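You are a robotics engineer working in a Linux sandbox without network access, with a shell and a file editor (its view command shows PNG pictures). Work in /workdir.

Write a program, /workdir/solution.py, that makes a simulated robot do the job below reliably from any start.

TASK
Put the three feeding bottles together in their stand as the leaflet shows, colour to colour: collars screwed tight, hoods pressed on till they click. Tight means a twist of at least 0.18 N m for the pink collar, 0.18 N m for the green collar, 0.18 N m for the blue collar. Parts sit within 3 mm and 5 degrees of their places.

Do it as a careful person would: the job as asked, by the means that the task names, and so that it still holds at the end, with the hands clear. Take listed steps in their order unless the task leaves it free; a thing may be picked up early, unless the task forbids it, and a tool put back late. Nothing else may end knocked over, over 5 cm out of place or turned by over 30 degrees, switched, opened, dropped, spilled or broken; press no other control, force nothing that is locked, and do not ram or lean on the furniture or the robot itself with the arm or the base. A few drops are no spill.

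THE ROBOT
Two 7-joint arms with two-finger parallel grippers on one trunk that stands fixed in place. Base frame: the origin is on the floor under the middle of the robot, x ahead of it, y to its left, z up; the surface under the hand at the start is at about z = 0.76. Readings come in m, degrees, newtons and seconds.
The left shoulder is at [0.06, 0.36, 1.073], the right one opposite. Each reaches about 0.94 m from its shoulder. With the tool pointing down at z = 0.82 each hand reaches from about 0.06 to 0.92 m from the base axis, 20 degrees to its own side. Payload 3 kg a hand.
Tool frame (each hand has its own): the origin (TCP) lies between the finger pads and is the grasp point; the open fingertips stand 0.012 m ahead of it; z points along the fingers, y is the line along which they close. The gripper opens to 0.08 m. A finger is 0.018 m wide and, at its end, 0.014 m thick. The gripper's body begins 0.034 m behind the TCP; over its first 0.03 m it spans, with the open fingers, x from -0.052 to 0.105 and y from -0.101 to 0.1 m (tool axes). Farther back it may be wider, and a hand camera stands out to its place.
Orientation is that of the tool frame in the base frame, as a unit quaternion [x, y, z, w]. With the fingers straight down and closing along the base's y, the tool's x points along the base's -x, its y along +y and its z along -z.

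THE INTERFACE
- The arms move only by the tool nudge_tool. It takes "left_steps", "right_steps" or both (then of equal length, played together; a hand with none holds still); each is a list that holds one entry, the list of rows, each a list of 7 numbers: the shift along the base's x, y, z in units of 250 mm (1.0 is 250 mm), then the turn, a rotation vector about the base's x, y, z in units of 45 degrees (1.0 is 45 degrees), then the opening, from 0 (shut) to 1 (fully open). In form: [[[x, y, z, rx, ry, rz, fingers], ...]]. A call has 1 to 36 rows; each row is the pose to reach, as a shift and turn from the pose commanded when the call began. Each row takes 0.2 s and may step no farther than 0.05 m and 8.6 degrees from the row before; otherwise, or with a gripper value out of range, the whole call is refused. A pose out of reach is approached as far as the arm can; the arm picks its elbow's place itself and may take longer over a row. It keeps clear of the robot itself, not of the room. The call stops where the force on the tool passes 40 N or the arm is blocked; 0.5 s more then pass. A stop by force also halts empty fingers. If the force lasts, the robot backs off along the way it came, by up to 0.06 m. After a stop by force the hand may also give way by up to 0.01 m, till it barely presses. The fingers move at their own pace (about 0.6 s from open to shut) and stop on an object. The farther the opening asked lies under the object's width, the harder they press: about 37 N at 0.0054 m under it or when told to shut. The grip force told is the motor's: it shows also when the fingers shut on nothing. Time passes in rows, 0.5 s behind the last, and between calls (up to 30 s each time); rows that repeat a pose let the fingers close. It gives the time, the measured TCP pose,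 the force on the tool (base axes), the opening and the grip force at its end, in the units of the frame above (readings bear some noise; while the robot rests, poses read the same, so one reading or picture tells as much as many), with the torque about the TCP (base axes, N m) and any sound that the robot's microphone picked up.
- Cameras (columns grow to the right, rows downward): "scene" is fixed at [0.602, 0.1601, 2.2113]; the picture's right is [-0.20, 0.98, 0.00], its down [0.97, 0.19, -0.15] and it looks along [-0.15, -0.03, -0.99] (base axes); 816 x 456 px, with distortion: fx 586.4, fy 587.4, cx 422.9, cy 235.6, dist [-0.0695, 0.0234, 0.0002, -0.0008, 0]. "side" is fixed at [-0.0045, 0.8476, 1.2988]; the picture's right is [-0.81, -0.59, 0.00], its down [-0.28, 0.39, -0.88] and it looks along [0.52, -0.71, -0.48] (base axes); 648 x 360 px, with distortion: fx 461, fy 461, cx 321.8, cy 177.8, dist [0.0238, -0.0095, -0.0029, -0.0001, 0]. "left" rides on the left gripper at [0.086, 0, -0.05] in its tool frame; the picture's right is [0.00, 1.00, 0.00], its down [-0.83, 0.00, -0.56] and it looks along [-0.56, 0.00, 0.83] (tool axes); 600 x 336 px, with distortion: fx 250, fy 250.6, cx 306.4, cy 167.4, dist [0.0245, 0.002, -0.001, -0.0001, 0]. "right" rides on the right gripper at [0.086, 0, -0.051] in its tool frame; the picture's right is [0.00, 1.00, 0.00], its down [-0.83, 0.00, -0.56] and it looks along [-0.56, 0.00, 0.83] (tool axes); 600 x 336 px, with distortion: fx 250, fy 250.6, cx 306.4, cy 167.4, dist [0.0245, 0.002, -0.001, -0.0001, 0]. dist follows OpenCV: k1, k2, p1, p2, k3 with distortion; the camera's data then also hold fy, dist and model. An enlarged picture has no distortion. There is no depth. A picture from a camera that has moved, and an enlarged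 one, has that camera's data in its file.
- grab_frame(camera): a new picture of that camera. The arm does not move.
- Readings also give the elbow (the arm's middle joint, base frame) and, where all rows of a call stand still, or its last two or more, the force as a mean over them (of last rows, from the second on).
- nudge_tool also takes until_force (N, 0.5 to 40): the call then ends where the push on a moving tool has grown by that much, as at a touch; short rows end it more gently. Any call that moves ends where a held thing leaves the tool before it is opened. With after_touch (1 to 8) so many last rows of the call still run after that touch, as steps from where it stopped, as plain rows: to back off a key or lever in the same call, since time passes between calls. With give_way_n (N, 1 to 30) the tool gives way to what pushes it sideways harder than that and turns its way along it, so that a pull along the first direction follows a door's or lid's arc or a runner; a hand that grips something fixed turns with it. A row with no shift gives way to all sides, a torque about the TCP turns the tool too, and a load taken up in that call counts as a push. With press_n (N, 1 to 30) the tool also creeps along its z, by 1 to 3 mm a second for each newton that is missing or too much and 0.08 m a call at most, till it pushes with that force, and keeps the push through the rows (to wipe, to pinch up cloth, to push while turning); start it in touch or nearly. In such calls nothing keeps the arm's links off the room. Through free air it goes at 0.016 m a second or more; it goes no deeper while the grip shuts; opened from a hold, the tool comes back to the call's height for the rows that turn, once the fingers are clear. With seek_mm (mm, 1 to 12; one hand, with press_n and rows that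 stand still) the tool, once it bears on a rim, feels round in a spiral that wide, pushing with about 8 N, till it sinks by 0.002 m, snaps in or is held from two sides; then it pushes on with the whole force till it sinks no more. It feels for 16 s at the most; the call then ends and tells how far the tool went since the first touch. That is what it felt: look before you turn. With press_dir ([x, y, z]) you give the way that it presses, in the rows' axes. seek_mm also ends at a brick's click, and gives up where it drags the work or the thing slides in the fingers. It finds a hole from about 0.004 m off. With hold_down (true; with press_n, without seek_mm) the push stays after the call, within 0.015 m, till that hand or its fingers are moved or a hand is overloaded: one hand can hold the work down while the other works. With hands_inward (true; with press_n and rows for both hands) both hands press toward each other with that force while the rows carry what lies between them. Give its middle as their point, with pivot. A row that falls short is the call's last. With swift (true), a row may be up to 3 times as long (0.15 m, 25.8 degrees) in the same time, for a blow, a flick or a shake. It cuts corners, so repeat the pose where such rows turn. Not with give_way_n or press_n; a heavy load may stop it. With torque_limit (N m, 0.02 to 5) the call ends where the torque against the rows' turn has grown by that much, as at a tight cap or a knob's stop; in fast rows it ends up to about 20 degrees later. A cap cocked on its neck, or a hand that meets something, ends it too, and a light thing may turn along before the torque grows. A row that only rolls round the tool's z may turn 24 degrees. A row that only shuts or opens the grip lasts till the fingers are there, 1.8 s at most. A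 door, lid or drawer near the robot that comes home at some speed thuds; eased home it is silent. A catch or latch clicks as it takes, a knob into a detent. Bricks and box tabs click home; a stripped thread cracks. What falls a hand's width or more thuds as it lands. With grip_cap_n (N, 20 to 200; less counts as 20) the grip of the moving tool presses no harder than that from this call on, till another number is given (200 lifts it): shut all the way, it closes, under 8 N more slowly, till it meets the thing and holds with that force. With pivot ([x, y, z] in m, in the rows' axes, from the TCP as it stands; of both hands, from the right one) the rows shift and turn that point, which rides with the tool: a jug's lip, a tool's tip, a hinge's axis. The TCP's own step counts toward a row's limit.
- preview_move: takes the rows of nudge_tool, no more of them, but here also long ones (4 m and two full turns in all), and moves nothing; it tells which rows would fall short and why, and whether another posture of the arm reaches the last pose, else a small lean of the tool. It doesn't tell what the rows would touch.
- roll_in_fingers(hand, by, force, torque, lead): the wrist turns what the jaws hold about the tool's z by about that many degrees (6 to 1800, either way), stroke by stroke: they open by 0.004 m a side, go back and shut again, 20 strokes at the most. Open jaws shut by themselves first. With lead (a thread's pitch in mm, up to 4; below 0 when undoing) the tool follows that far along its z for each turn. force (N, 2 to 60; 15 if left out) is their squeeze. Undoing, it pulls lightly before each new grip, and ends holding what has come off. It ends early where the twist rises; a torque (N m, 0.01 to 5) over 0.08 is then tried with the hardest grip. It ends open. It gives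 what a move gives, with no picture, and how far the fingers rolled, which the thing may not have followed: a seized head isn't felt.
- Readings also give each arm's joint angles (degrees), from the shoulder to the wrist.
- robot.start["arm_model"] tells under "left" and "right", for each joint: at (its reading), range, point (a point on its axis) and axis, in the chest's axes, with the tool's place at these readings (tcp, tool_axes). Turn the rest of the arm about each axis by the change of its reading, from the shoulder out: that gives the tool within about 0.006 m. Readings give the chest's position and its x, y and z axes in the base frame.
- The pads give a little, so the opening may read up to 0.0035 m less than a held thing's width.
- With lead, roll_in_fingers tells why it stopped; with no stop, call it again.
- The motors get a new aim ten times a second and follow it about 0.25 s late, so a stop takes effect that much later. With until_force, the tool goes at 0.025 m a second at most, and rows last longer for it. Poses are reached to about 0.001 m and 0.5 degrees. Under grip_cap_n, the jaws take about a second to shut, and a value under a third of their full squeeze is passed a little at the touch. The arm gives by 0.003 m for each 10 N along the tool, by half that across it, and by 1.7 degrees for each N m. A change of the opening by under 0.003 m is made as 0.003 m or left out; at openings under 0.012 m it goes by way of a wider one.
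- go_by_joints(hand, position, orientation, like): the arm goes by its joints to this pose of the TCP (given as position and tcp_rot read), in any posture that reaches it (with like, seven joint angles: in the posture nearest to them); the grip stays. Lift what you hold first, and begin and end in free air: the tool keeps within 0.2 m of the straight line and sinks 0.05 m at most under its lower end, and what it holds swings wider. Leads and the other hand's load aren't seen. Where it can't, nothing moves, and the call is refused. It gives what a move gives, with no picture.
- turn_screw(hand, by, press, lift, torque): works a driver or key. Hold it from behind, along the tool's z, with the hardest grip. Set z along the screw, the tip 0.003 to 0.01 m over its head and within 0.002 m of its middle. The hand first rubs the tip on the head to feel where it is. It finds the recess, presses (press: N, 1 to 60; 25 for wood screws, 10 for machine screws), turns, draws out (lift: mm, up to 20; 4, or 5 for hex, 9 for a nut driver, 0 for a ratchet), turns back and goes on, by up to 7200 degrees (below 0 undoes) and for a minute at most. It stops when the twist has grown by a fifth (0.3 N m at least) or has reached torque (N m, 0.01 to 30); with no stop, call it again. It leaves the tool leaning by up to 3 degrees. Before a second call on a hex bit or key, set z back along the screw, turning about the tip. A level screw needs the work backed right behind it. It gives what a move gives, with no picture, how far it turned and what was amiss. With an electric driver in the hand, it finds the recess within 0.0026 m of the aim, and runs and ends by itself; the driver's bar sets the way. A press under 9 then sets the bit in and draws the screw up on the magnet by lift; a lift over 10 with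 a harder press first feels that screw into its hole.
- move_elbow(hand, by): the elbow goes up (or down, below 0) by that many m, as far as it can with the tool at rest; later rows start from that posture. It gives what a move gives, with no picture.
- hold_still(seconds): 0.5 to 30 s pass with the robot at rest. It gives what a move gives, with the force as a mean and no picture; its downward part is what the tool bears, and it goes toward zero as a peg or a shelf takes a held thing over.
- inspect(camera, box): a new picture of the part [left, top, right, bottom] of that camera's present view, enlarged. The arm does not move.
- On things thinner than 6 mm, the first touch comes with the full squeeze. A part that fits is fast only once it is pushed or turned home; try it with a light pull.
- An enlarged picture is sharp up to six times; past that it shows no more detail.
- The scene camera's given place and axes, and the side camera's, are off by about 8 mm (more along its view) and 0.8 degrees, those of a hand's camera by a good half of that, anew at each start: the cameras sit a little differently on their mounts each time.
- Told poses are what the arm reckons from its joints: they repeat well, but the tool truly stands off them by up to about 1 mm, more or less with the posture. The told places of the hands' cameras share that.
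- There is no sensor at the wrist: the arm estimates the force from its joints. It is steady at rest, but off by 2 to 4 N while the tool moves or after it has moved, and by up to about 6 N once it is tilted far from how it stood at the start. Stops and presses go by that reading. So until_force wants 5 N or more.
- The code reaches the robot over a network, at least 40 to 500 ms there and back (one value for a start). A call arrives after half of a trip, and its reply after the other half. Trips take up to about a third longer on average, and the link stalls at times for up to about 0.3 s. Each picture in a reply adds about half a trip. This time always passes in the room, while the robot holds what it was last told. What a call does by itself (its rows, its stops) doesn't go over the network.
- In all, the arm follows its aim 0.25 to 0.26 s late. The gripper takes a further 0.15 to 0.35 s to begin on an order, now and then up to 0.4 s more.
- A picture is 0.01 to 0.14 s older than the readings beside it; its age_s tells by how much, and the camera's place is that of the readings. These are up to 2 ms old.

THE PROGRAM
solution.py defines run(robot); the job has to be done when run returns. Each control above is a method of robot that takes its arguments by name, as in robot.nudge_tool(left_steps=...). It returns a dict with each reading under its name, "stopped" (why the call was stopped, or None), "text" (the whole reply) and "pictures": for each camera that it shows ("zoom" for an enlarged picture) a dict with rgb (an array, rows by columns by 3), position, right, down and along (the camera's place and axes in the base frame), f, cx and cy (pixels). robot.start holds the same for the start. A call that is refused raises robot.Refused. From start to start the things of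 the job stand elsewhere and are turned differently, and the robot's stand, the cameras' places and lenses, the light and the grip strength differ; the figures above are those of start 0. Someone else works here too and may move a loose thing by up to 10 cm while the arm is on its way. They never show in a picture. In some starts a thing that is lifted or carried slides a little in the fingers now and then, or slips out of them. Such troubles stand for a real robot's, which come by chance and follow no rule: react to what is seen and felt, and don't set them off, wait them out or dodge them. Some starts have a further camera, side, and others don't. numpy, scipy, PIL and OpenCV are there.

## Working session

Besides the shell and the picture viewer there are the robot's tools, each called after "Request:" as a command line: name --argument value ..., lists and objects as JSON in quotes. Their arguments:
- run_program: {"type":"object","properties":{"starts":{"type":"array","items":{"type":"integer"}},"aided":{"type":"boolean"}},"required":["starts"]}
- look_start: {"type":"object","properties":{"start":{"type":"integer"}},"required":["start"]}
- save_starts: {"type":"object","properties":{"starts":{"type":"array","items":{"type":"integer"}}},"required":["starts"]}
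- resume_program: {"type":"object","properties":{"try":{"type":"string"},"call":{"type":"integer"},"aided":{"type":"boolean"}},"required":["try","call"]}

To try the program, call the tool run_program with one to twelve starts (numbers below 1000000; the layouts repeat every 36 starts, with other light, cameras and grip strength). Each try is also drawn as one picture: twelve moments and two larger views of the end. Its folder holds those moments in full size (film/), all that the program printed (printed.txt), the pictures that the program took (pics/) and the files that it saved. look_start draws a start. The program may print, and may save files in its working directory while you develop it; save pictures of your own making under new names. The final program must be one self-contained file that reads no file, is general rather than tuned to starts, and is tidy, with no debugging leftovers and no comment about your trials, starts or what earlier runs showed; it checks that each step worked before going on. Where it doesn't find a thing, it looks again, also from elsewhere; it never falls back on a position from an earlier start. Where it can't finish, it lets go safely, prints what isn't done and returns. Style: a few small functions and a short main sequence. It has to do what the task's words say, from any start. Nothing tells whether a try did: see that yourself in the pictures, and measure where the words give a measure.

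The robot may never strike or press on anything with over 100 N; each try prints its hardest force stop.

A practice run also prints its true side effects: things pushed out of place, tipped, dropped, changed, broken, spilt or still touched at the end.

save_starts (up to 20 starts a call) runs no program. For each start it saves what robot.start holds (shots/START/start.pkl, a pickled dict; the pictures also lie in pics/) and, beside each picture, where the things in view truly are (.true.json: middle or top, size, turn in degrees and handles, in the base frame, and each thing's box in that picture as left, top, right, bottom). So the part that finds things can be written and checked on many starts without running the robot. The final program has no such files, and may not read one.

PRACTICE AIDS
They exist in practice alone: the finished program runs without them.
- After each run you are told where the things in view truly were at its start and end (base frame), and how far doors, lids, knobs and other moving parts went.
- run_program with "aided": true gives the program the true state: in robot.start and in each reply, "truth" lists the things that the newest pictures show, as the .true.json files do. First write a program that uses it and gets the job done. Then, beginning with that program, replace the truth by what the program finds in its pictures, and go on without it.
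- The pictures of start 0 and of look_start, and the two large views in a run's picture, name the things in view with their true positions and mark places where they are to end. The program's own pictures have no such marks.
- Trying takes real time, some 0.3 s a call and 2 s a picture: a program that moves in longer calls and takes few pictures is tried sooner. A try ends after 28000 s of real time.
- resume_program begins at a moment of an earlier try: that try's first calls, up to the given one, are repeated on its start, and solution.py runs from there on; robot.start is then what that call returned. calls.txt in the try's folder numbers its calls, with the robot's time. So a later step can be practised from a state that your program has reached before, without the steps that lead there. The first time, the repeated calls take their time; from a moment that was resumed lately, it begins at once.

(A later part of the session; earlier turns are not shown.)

```bash
cd /workdir; wc -l src/*; cat src/a_head.py src/b_shapes.py
```

```text
   47 src/a_head.py
   77 src/b_shapes.py
  146 src/c_view.py
   84 src/d_find.py
   59 src/e_chain.py
  153 src/f_arm.py
  181 src/g_room.py
  229 src/h_bench.py
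  208 src/i_plan.py
  222 src/j_skills.py
  114 src/k_screw.py
   53 src/m_main.py
 1573 total
"""Assemble three feeding bottles in their stand: bottles, vent tubes, teats, collars, hoods."""
import contextlib
import copy
import itertools
from collections import Counter
from dataclasses import dataclass, replace
from functools import partial

import cv2
import numpy as np
from scipy.spatial import ConvexHull, KDTree
from scipy.spatial.transform import Rotation

TABLE = 0.76
UP = np.array([0.0, 0.0, 1.0])
LEVEL = np.array([1.0, 1.0, 0.0])
COLOURS = ("pink", "green", "blue")


def unit(v):
    return v / np.linalg.norm(v, axis=-1, keepdims=True)


def turn(vector):
    """Rotation matrix of a rotation vector in radians."""
    return Rotation.from_rotvec(vector).as_matrix()


def aligning(a, b):
    """The least rotation that takes the direction a to b."""
    axis = np.cross(a, b)
    return turn(axis * np.arctan2(np.linalg.norm(axis), a @ b) / (np.linalg.norm(axis) + 1e-12))


def heading(degrees):
    return np.array([np.cos(np.radians(degrees)), np.sin(np.radians(degrees)), 0.0])


def azimuth(direction):
    return np.degrees(np.arctan2(direction[1], direction[0]))


def pointing(yaw, tilt=0.0):
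    """Tool axes with the fingers down, leant forward by tilt and then turned by yaw (degrees)."""
    return Rotation.from_euler("ZY", [yaw, -tilt], degrees=True).as_matrix() @ np.diag([-1.0, 1.0, -1.0])


def turned(*profiles):
    """Convex pieces of a solid of revolution, each given by (height, radius) pairs in mm."""
    angles = np.linspace(0, 2 * np.pi, 48, endpoint=False)
    return [np.array([[r * np.cos(a), r * np.sin(a), h] for h, r in profile for a in angles]) / 1000 for profile in profiles]


def box(xs, ys, zs):
    """Corners of a box, given by its spans in mm."""
    return np.array(list(itertools.product(xs, ys, zs))) / 1000


SHAPES = {
    "ring": turned([(10, 34.5), (32, 34.5)]),
    "bottle": turned([(0, 27.3), (85, 27.8), (98, 20.7)], [(98, 20.7), (114, 20.7)]),
    "tube": turned([(0, 4), (74, 4)], [(74, 4), (88, 16), (99, 16)], [(99, 20), (102, 20)]),
    "flange": turned([(99, 20), (102, 20)]),
    "teat": turned([(0, 11.5), (4.7, 11.5)], [(4.7, 20), (7.9, 20)], [(7.9, 14.4), (15.7, 14.4), (22, 13), (25.7, 10.8), (30.7, 5.7)],
                   [(30.7, 5.2), (37.7, 5.8), (44.2, 2.6)]),
    "nipple": turned([(11, 14.4), (15.7, 14.4), (22, 13), (25.7, 10.8), (30.7, 5.7)], [(30.7, 5.2), (37.7, 5.8), (44.2, 2.6)]),
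    "collar": turned([(0, 27), (11.3, 27)], [(11.3, 24), (19.3, 24)]),
    "hood": turned([(0, 27), (4, 27), (20, 26.2), (32, 25), (42, 21), (48, 16.5), (49.5, 12)]),
    "stand": [box((-130, 130), (-44, 44), (0, 10))],
    "rack": [box((-110, 110), (-35, 35), (0, 10))] + [turned([(10, 11), (42, 11)])[0] + [x, 0, 0] for x in (-0.075, 0, 0.075)],
    "leaflet": [np.array([[x, y, z] for y in (-0.215, 0.215) for x, z in ((-0.09, 0), (0.064, 0.266), (0.09, 0))])],
}
SHAPES["squeezed teat"] = [piece * [1, 0.73, 1] for piece in SHAPES["teat"]]


def hand_shape(opening):
    """Convex pieces of the gripper in its tool frame; the two fingers come first."""
    gap = 500 * opening
    finger = np.vstack([box((-9, 9), (gap, gap + 14), (-8, 12)), box((-11, 11), (gap + 6, gap + 26), (-34,))])
    return [finger, finger * [1, -1, 1], np.vstack([box((-19, 19), (-101, 101), (-34,)), box((-31, 31), (-103, 103), (-70, -100))]),
            box((-52, -28), (-25, 25), (-45, -85)), box((68, 105), (-16, 16), (-34, -70)), box((28, 80), (-12, 12), (-55, -100)),
            turned([(-100, 46), (-150, 46)])[0]]


@dataclass(eq=False)
class Thing:
    """A rigid thing: the middle of its foot, and its axes with z from foot to top.

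    match is the share of its outline that was seen; worked counts the steps done on it since it was put in place.
    """
    kind: str
    colour: str
    place: np.ndarray
    frame: np.ndarray
    match: float = 0.0
    worked: int = 0

    def __str__(self):
        return f"{self.colour} {self.kind}" if self.colour in COLOURS else self.kind

    def pieces(self):
        return [piece @ self.frame.T + self.place for piece in SHAPES[self.kind]]

    def at(self, height):
        return self.place + height * self.frame[:, 2]

    def middle(self):
        heights = np.vstack(SHAPES[self.kind])[:, 2]
        return self.at((heights.min() + heights.max()) / 2)

    def lean(self):
        """Degrees between its axis and the vertical."""
        return np.degrees(np.arccos(np.clip(self.frame[2, 2], -1, 1)))

    def placed(self, place, frame):
        """The thing, known in a frame at this pose, in the outer frame."""
        return self.moved(place, frame, np.zeros(3))

    def within(self, place, frame):
        """The thing in a frame at this pose."""
        return self.moved(-place, frame.T, place)

    def moved(self, shift, spin, pivot):
        return replace(self, place=spin @ (self.place - pivot) + pivot + shift, frame=spin @ self.frame)
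```

```bash
cd /workdir; cat src/e_chain.py src/f_arm.py src/g_room.py
```

```text
class Chain:
    """Kinematics of one arm, for many postures at once (joint angles in radians)."""

    def __init__(self, model, chest):
        self.at, (self.low, self.high) = np.radians(model["at"]), np.radians(model["range"]).T
        self.points, self.axes = np.array(model["point"]) + chest, unit(np.array(model["axis"]))
        self.tcp, self.tool = np.array(model["tcp"]) + chest, np.array(model["tool_axes"]).T
        self.cross = [np.cross(np.eye(3), axis) for axis in self.axes]

    def forward(self, q):
        """Points and axes of the joints, and place and axes of the tool."""
        R, t = np.tile(np.eye(3), (len(q), 1, 1)), np.zeros((len(q), 3))
        points, axes = [], []
        for angle, point, axis, K in zip((q - self.at).T[:, :, None, None], self.points, self.axes, self.cross):
            points.append(R @ point + t)
            axes.append(R @ axis)
            R = R @ (np.eye(3) + np.sin(angle) * K + (1 - np.cos(angle)) * (K @ K))
            t = points[-1] - R @ point
        return np.stack(points, 1), np.stack(axes, 1), R @ self.tcp + t, R @ self.tool

    def refine(self, q, places, frames, steps=30):
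        """Postures near q, with the elbow swung about as far aside, that reach the poses; and which of them do reach."""
        low, high, swivel = self.low + 0.12, self.high - 0.12, q[:, 2]
        low[3], high[3] = 0.68, high[3] + 0.05
        for step in range(steps + 1):
            points, axes, tcp, R = self.forward(q)
            spin = Rotation.from_matrix(frames @ R.transpose(0, 2, 1)).as_rotvec()
            miss = np.concatenate([places - tcp, 0.3 * spin], 1)
            if step == steps:
                return q, np.linalg.norm(miss, axis=1) < 0.001
            J = np.concatenate([np.cross(axes, tcp[:, None] - points), 0.3 * axes], 2)
            stiff = np.full(q.shape, 0.004 if step < steps - 8 else 0.0002) + 5.0 * ((q <= low) | (q >= high)) * (step % 3 > 0)
            pull = np.zeros(q.shape)
            if step < steps - 8:
                stiff[:, 2] += 0.02
                pull[:, 2] = 0.02 * (swivel - q[:, 2])
            change = np.linalg.solve(J @ J.transpose(0, 2, 1) + stiff[:, :, None] * np.eye(7),
                                     J @ miss[:, :, None] + pull[:, :, None])[:, :, 0]
            q = np.clip(q + change / np.maximum(1, np.abs(change).max(1, keepdims=True) / 0.5), low, high)

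    def strain(self, q):
        """How awkward postures are: elbow swung aside, wrist twisted, joints near their ends."""
        near_end = np.maximum(0, 0.45 - np.minimum(q - self.low, self.high - q))
        twist = 0.1 * q[..., 4] ** 2 + 10 * np.maximum(0, np.abs(q[..., 4]) - 2.0) ** 2
        return q[..., 2] ** 2 + twist + 12 * (near_end ** 2).sum(-1) + 0.3 * np.maximum(0, 1.1 - q[..., 3])

    def inverse(self, places, frames, swivel=0.0):
        """The easiest posture for each pose, and its strain (infinite if out of reach); near the shoulder the elbow may swing wide."""
        middle, reach = (self.low[6] + self.high[6]) / 2, places - 0.2 * frames[:, :, 2] - self.points[0]
        swivels = (swivel, -1.3, 1.3) if np.linalg.norm(places[:, :2] - self.points[0, :2], axis=1).min() < 0.28 else (swivel,)
        seeds = np.array([[0, 0.2 + 0.8 * abs(aside), aside, 1.9, twist, 1.0, middle + roll]
                          for aside in swivels for twist in (-1.2, 1.2) for roll in (-1.9, 0, 1.9)])
        q = np.tile(seeds, (len(places), 1, 1))
        q[:, :, 0] = (self.axes[0, 2] * np.arctan2(reach[:, 1], reach[:, 0]))[:, None] - seeds[:, 2]
        q, reached = self.refine(q.reshape(-1, 7), places.repeat(len(seeds), 0), frames.repeat(len(seeds), 0))
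        strain = np.where(reached, self.strain(q), np.inf).reshape(len(places), -1)
        return q.reshape(len(places), -1, 7)[np.arange(len(places)), strain.argmin(1)], strain.min(1)


class Trouble(Exception):
    """A step did not go as it should."""


@dataclass
class Pose:
    """A pose of the tool with the posture that reaches it and what it costs in awkwardness and lack of room."""
    place: np.ndarray
    frame: np.ndarray
    posture: np.ndarray
    opening: float = 0.08
    cost: float = 0.0
    number: int = 0


class Arm:
    """One arm with its gripper and camera.

    load is the part that it holds, in the tool frame, and swings tells that it was taken lying, so that it may pivot in the jaws;
    home is the pose in which it waits, and keep_off the space that the other arm fills in its own;
    strain is how far the tool has been pushed off its commanded place;
    whim is how much chance may sway the choice of its poses, so that a step that keeps failing is tried in other ways.
    """

    def __init__(self, robot, side, readings):
        self.robot, self.side, self.readings = robot, side, readings
        self.chain = Chain(robot.start["arm_model"][side], np.array(robot.start["chest position"]))
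        self.inward = 1 if side == "right" else -1
        self.opening, self.mount, self.strain = 0.08, np.zeros(6), np.zeros(3)
        self.load = self.wood = self.home = self.keep_off = None
        self.whim, self.clicked, self.swings = 0.0, False, False
        self.lens = View(robot.start["pictures"][side], np.zeros(2), self.mount).within(*self.pose())

    def read(self, name):
        return np.array(self.readings[f"{self.side}_{name}"], float)

    def pose(self):
        return self.read("position"), Rotation.from_quat(self.read("tcp_rot")).as_matrix()

    def width(self):
        return float(self.read("gripper_width"))

    def posture(self):
        return np.radians(self.read("joint angles"))

    def stance(self):
        return Pose(*self.pose(), self.posture())

    def held(self):
        """The load in the base frame."""
        return self.load.placed(*self.pose())

    def hold(self, part):
        """Takes note of a part as the load, which the jaws have centred between them."""
        load, flat = part.within(*self.pose()), np.array([1, 0, 1])
        along, axis = -load.place @ load.frame[:, 2], unit(load.frame[:, 2] * flat)
        axes = np.array([np.cross([0, 1, 0], axis), [0, 1, 0], axis]).T
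        self.load, self.swings = replace(load, place=load.at(along) * flat - along * axis, frame=axes), 30 < part.lean() < 150

    def check_load(self, view):
        """Takes note if the load has sunk or swung in the jaws, and tells whether it is known how it sits there."""
        load, view = self.load, view.within(*self.pose())
        model = replace(load, kind="squeezed teat") if load.kind == "teat" else load
        if not self.swings:
            seen, = fit([replace(model, place=np.zeros(3), frame=np.eye(3))], [view.within(load.place, load.frame)], SINKS, 0.012)
            if seen.match > 0.4 and seen.place[2] * self.held().frame[2, 2] < -0.0015:
                self.load = replace(load, place=load.at(seen.place[2] - 0.001))
            if seen.match > 0.6 and load.kind != "bottle":
                self.load.place[1] = np.clip(load.place[1] + 0.8 * seen.place[1], -0.002, 0.002)
            return True
        best, = fit([model], [view], SHIFTS, 0.012)
        down, needed = -self.pose()[1][2] * [1, 0, 1], best.match + 0.12
        for drop, angle in itertools.product((0, 0.007), np.radians(range(-60, 61, 15))) if best.match < 0.8 else ():
            seen, = fit([model.moved(drop * down, turn([0, angle, 0]), np.zeros(3))], [view], SWINGS, 0.012)
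            best = seen if seen.match > max(needed, best.match) else best
        if best.match > 0.5 and np.linalg.norm(best.place - load.place) > 0.003:
            self.load = replace(best, kind=load.kind, place=best.place * [1, 0, 1])
        return best.match > 0.65

    def order(self, control, **arguments):
        reply = getattr(self.robot, control)(**arguments)
        self.readings.update(reply)
        self.strain, self.clicked = np.zeros(3), bool(self.load) and (self.clicked or "heard: snap" in reply["text"])
        if "left the tool" in (reply["stopped"] or "") or self.load and self.width() < 0.004:
            lost, self.load = self.load, None
            raise Trouble(f"the {lost or 'part'} slipped out of the fingers")
        if reply["stopped"] and not {"until_force", "torque_limit", "seek_mm"} & set(arguments):
            raise Trouble(reply["stopped"])
        return reply

    def nudge(self, shift=(0, 0, 0), spin=(0, 0, 0), rows=1, **options):
        """Shifts (m) and turns (degrees) the tool in even rows, and lets it come to rest."""
        whole, ease = np.append(np.divide(shift, 0.25), np.divide(spin, 45)), np.append(self.strain / 0.25, np.zeros(3))
        steps = [[*(ease + whole * min(1, k / rows)).tolist(), self.opening / 0.08] for k in range(1, rows + 2)]
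        return self.order("nudge_tool", **{f"{self.side}_steps": [steps]}, **options)

    def glide(self, place, frame=None, pace=0.02, **options):
        """Goes straight to a pose; pace is the length of a row."""
        now, axes = self.pose()
        spin = Rotation.from_matrix((axes if frame is None else frame) @ axes.T).as_rotvec(degrees=True)
        rows = max(np.linalg.norm(place - now) / pace, np.linalg.norm(spin) / 7, 1)
        reply = self.nudge(place - now, spin, min(35, int(np.ceil(rows))), **options)
        if not reply["stopped"] and np.linalg.norm(self.pose()[0] - place) > 0.007:
            raise Trouble("the arm fell short of its aim")
        return reply

    def touch(self, place):
        """Goes gently toward a place; tells whether something was met on the way."""
        return bool(self.glide(place, pace=0.005, until_force=7)["stopped"])

    def press(self, force, turn_by=0, rows=6, shift=(0, 0, 0), **options):
        """Pushes straight down with a force, turning about the vertical meanwhile; the next other move takes the push off."""
        self.strain = np.zeros(3)
        reply = self.nudge(shift, turn_by * UP, rows, press_n=force, press_dir=[0, 0, -1], **options)
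        if not reply["stopped"]:
            self.strain = 0.00065 * max(0, self.read("contact_force")[2]) * UP
        return reply

    def jaws(self, opening, **options):
        if self.strain.any():
            self.nudge()
        self.opening, before = float(np.clip(opening, 0, 0.08)), self.pose()[0]
        self.nudge(**options)
        if np.linalg.norm(self.pose()[0] - before) > 0.002 and opening == 0:
            self.strain = self.pose()[0] - before

    def halfway(self, start, goal):
        """The pose between two others in a move by the joints."""
        posture = (start.posture + goal.posture) / 2
        return Pose(*(value[0] for value in self.chain.forward(posture[None])[2:]), posture)

    def swing(self, pose, splits=3):
        """Goes to a pose by the joints, in stages if the robot refuses the whole way."""
        try:
            self.order("go_by_joints", hand=self.side, position=pose.place.tolist(), like=np.degrees(pose.posture).tolist(),
                       orientation=Rotation.from_matrix(pose.frame).as_quat().tolist())
        except self.robot.Refused:
            if not splits:
                raise
            for stage in (self.halfway(self.stance(), pose), pose):
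                self.swing(stage, splits - 1)

    def look(self, *things):
        """A picture from the hand's camera, enlarged on the given things."""
        place, frame = self.pose()
        low, high = np.zeros(2), np.array(self.lens.clear.shape[::-1])
        if things:
            pixels = self.lens.project((np.vstack([p for thing in things for p in thing.pieces()]) - place) @ frame)
            low, high = np.clip(pixels.min(0) - 24, 0, high - 48), np.clip(pixels.max(0) + 24, 48, high)
        picture = self.robot.inspect(camera=self.side, box=np.int32([*low, *high]).tolist())["pictures"]["zoom"]
        view, own = View(picture, self.wood, self.mount), hand_shape(self.width())[:2] + (self.load.pieces() if self.load else [])
        self.wood = view.wood
        return view.hiding([piece @ frame.T + place for piece in own])
BALL = 0.06
POST = np.array([-0.18, 0.0])


def skin(pieces):
    """Points about 7 mm apart on the surfaces of convex pieces."""
    points = []
    for piece in pieces:
        count = int(np.ptp(piece, axis=0).max() / 0.006) + 2
        mix = np.array([(i, j, count - i - j) for i in range(count + 1) for j in range(count + 1 - i)]) / count
        points.append((mix @ piece[ConvexHull(piece).simplices]).reshape(-1, 3))
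    points = np.vstack(points)
    return np.vstack([points[np.unique(np.round(points / 0.007) @ [1, 1e3, 1e6], return_index=True)[1]], *pieces[:2]])


def balls(arm, postures):
    """Middles of the balls that fill the arm: six from elbow to wrist, two behind the gripper, three in it, four at the shoulder."""
    joints, axes, places, frames = arm.chain.forward(postures)
    shoulder, elbow, wrist, across = joints[:, 1], joints[:, 3], joints[:, 5], 0.065 * arm.inward * axes[:, 5]
    links = [elbow + 0.07 * axes[:, 3], elbow - 0.07 * axes[:, 3], (elbow + wrist) / 2, (elbow + 2 * wrist) / 3 + across, wrist + across, wrist]
    hand = [(0, 0, -0.25), (0, 0, -0.19), (0.04, 0, -0.05), (0, 0.05, -0.05), (0, -0.05, -0.05)]
    base = [shoulder + 0.07 * axes[:, 1], shoulder - 0.07 * axes[:, 1], (shoulder + elbow) / 2, shoulder - 0.12 * UP]
    return np.stack(links + [places + frames @ point for point in hand] + base, 1)


def apart(some, others):
    """The least gap between two arms' balls, for each posture of the first."""
    return np.linalg.norm(some[:, :, None] - others, axis=3).min((1, 2)) - 2 * BALL


class Room:
    """How much free space there is round the things and the walls; all that lies under a thing counts as filled."""

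    def __init__(self, things, table):
        tops = np.zeros(GRID.shape[:2])
        for piece in (piece for thing in things for piece in thing.pieces()):
            mask = np.zeros(tops.shape, np.uint8)
            paint(mask, (piece[:, 1::-1] - CORNER[::-1]) / CELL, 1)
            roofs = ConvexHull(piece).equations
            roofs = roofs[roofs[:, 2] > 0.2]
            heights = (-(GRID[mask > 0] @ roofs[:, :2].T + roofs[:, 3]) / roofs[:, 2]).min(1)
            tops[mask > 0] = np.maximum(tops[mask > 0], heights)
        if table:
            self.near_edge = table[0][0]
            tops[(GRID[..., 0] > table[1][0]) | (GRID[..., 1] < table[0][1] - 0.145)] = 3
        self.free = np.array([cv2.distanceTransform(np.uint8(tops < TABLE + CELL * (layer + 0.5)), cv2.DIST_L2, 5) for layer in range(75)]) * CELL

    def gap(self, points, limit):
        """Distance from the points to the nearest obstacle, as far as limit."""
        cells = np.int32(np.round((points - np.append(CORNER, TABLE)) / CELL))
        rows, columns = np.moveaxis(np.clip(cells[..., :2], 0, np.array(GRID.shape[:2]) - 1), -1, 0)
        gaps = np.minimum(limit, 3 * (points[..., 2] - TABLE - 0.002))
        for down in range(int(limit / CELL)):
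            layers = np.clip(cells[..., 2] - down, 0, len(self.free) - 1)
            gaps = np.minimum(gaps, np.hypot(self.free[layers, rows, columns], down * CELL))
        return gaps

    def link_gap(self, arm, postures):
        links = balls(arm, postures)[:, :8]
        return np.min([self.gap(links, 0.1), links[..., 2] - TABLE, np.linalg.norm(links[..., :2] - POST, axis=2) - 0.03], (0, 2)) - BALL

    def hand_gap(self, places, frames, opening, load=None):
        hand = skin(hand_shape(opening) + (load.pieces() if load else []))
        return self.gap(hand @ frames.transpose(0, 2, 1) + places[:, None], 0.04).min(1)

    def margin(self, arm, postures, opening, load=None):
        """For each posture the least gap that the hand, its load and the links leave."""
        return np.minimum(self.hand_gap(*arm.chain.forward(postures)[2:], opening, load), self.link_gap(arm, postures))


def ranked(arm, room, places, frames, opening, costs=0.0, rise=0.0, swivel=0.0):
    """Those of the poses that the arm reaches, and can rise from, without touching anything; the best first."""
    def arm_gap(postures):
        return 0.55 * np.minimum(room.link_gap(arm, postures), apart(balls(arm, postures), arm.keep_off))

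    margins = room.hand_gap(np.array(places), np.array(frames), opening)
    free = np.flatnonzero(margins > 0.003)
    if not len(free):
        return []
    places, frames, costs = np.array(places)[free], np.array(frames)[free], np.broadcast_to(costs, margins.shape)[free]
    postures, strains = arm.chain.inverse(places, frames, swivel)
    raised, reached = arm.chain.refine(postures, places + rise * UP, frames)
    reached &= (strains < np.inf) & (np.abs(raised - postures).max(1) < 0.3 + 5 * rise)
    margins = reached * np.minimum.reduce([margins[free], arm_gap(postures), arm_gap(raised)])
    across = np.maximum(0, arm.inward * (places[:, 1] - 0.14) - 0.14)
    costs = costs + strains + 5 * np.maximum(0, 1 - margins / 0.022) ** 3 + 20 * across + 0.04 * np.abs(postures - arm.posture()).sum(1)
    costs += arm.whim * np.random.random(len(costs))
    return [Pose(places[k], frames[k], postures[k], opening, costs[k], free[k]) for k in np.argsort(costs) if margins[k] > 0.003]


def shifted(arm, pose, shift, room=None):
    """The pose shifted as far as the arm reaches without a jump, clear of the other one; given a room, clear of it and at ease."""
    count = 12 + int(np.linalg.norm(shift) / 0.03)
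    places = pose.place + np.linspace(np.zeros(3), shift, count)
    postures, reached = arm.chain.refine(np.tile(pose.posture, (count, 1)), places, np.tile(pose.frame, (count, 1, 1)))
    blocked = np.abs(np.diff(postures, axis=0, prepend=pose.posture[None])).max(1) > 0.4
    if room:
        blocked |= ~reached | (room.margin(arm, postures, arm.width(), arm.load) < 0.018)
        blocked |= arm.chain.strain(postures) > arm.chain.strain(pose.posture) + 0.5
    good = np.flatnonzero(reached & (blocked.cumsum() == 0) & (apart(balls(arm, postures), arm.keep_off) > 0.01))
    return replace(pose, place=places[good[-1]], posture=postures[good[-1]]) if len(good) else pose


def drawn_back(arm, pose):
    """The pose from which a hand comes to a grip on a stack, and to which it withdraws."""
    return shifted(arm, shifted(arm, pose, -0.04 * pose.frame[:, 2]), 0.1 * UP)


def slide(arm, pose):
    """Shifts the tool, at a gentle pace, to the place of a pose."""
    shift = pose.place - arm.pose()[0]
    if np.linalg.norm(shift) > 0.003:
        arm.nudge(shift, rows=min(35, 1 + int(np.linalg.norm(shift) / 0.022)))


def rise(arm, by):
    """Lifts the tool straight up, as far as the arm reaches."""
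    slide(arm, shifted(arm, arm.stance(), max(0, by) * UP))


def level_way(arm, room, aim):
    """The poses of the level way over the table, straight or round a corner, that ends nearest to an aim."""
    start = arm.stance()
    shift = (aim - start.place) * LEVEL
    end = shifted(arm, start, shift, room)
    ways = [(np.linalg.norm((aim - end.place) * LEVEL), [end])]
    for share, aside in itertools.product((0.15, 0.5, 0.85), (0.07, -0.07, 0.13, -0.13)) if ways[0][0] > 0.14 else ():
        corner = shifted(arm, start, share * shift + aside * np.cross(UP, unit(shift)), room)
        if corner.place[0] > min(start.place[0], room.near_edge + 0.06):
            end = shifted(arm, corner, (aim - corner.place) * LEVEL, room)
            ways.append((np.linalg.norm((aim - end.place) * LEVEL) + 0.3 * abs(aside), [corner, end]))
    return min(ways, key=lambda way: way[0])[1]


def carry(arm, room, aim):
    """Takes a load toward a place, lifting it only as far as it takes to clear what lies on the way."""
    for height in (0.03, 0.07, 0.145):
        climb = TABLE + height - np.vstack(arm.held().pieces())[:, 2].min()
        if climb > -0.015 and np.linalg.norm((aim - arm.pose()[0]) * LEVEL) > 0.02:
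            rise(arm, climb)
            for pose in level_way(arm, room, aim):
                slide(arm, pose)
    rise(arm, aim[2] - arm.pose()[0][2])


def detours(arm, start, goal):
    """Lists of poses that lead from a start to a goal: straight, over the top or round the arm's own side."""
    yield [goal]
    poses = start, arm.halfway(start, goal), goal
    for far, aside, height in ((0.8, 0, max(start.place[2], goal.place[2]) + 0.06), (0.48, 0, 1.2), (0.48, 0.15, 1.0), (0.48, 0.15, 1.2)):
        first, between, last = (shifted(arm, pose, [min(0, far - pose.place[0]), -arm.inward * aside, max(0, height - pose.place[2])])
                                for pose in poses)
        yield from ([between, goal], [first, goal], [last, goal], [first, last, goal])


def route(arm, room, others, start, goal):
    """The poses by which an arm best gets to a goal past the things and the other arm's balls, and by how much they lack room."""
    ways = []
    for way in detours(arm, start, goal):
        legs = [np.linspace(a.posture, b.posture, 30) for a, b in zip([start, *way], way)]
        gaps = np.minimum(room.margin(arm, np.vstack(legs), arm.width(), arm.load), apart(balls(arm, np.vstack(legs)), others))
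        wanted = np.minimum(0.02, np.minimum(gaps[0] + 0.003 * np.arange(len(gaps)), gaps[-1] + 0.003 * np.arange(len(gaps))[::-1]))
        lack = min(0.01, gaps[0], gaps[-1]) - gaps.min()
        cost = (wanted - gaps).max() + 2 * max(0, lack) + 0.002 * len(legs)
        ways.append((cost, way, lack))
        if cost < 0.007:
            break
    return min(ways, key=lambda option: option[0])[1:]


def travel(arm, other, room, goal):
    """Goes to a pose in free air; where there is no way, it looks for one from farther up and out."""
    for _ in range(4):
        way, lack = route(arm, room, balls(other, other.posture()[None]), arm.stance(), goal)
        if lack < 0.005:
            for pose in way:
                arm.swing(pose)
            return
        rise(arm, min(0.04, 1.1 - arm.pose()[0][2]))
        slide(arm, shifted(arm, arm.stance(), np.clip([0.48, 0.1 - 0.2 * arm.inward, 0] - arm.pose()[0], -0.06, 0.06) * LEVEL, room))
    raise Trouble("there is no free way for the arm")
```

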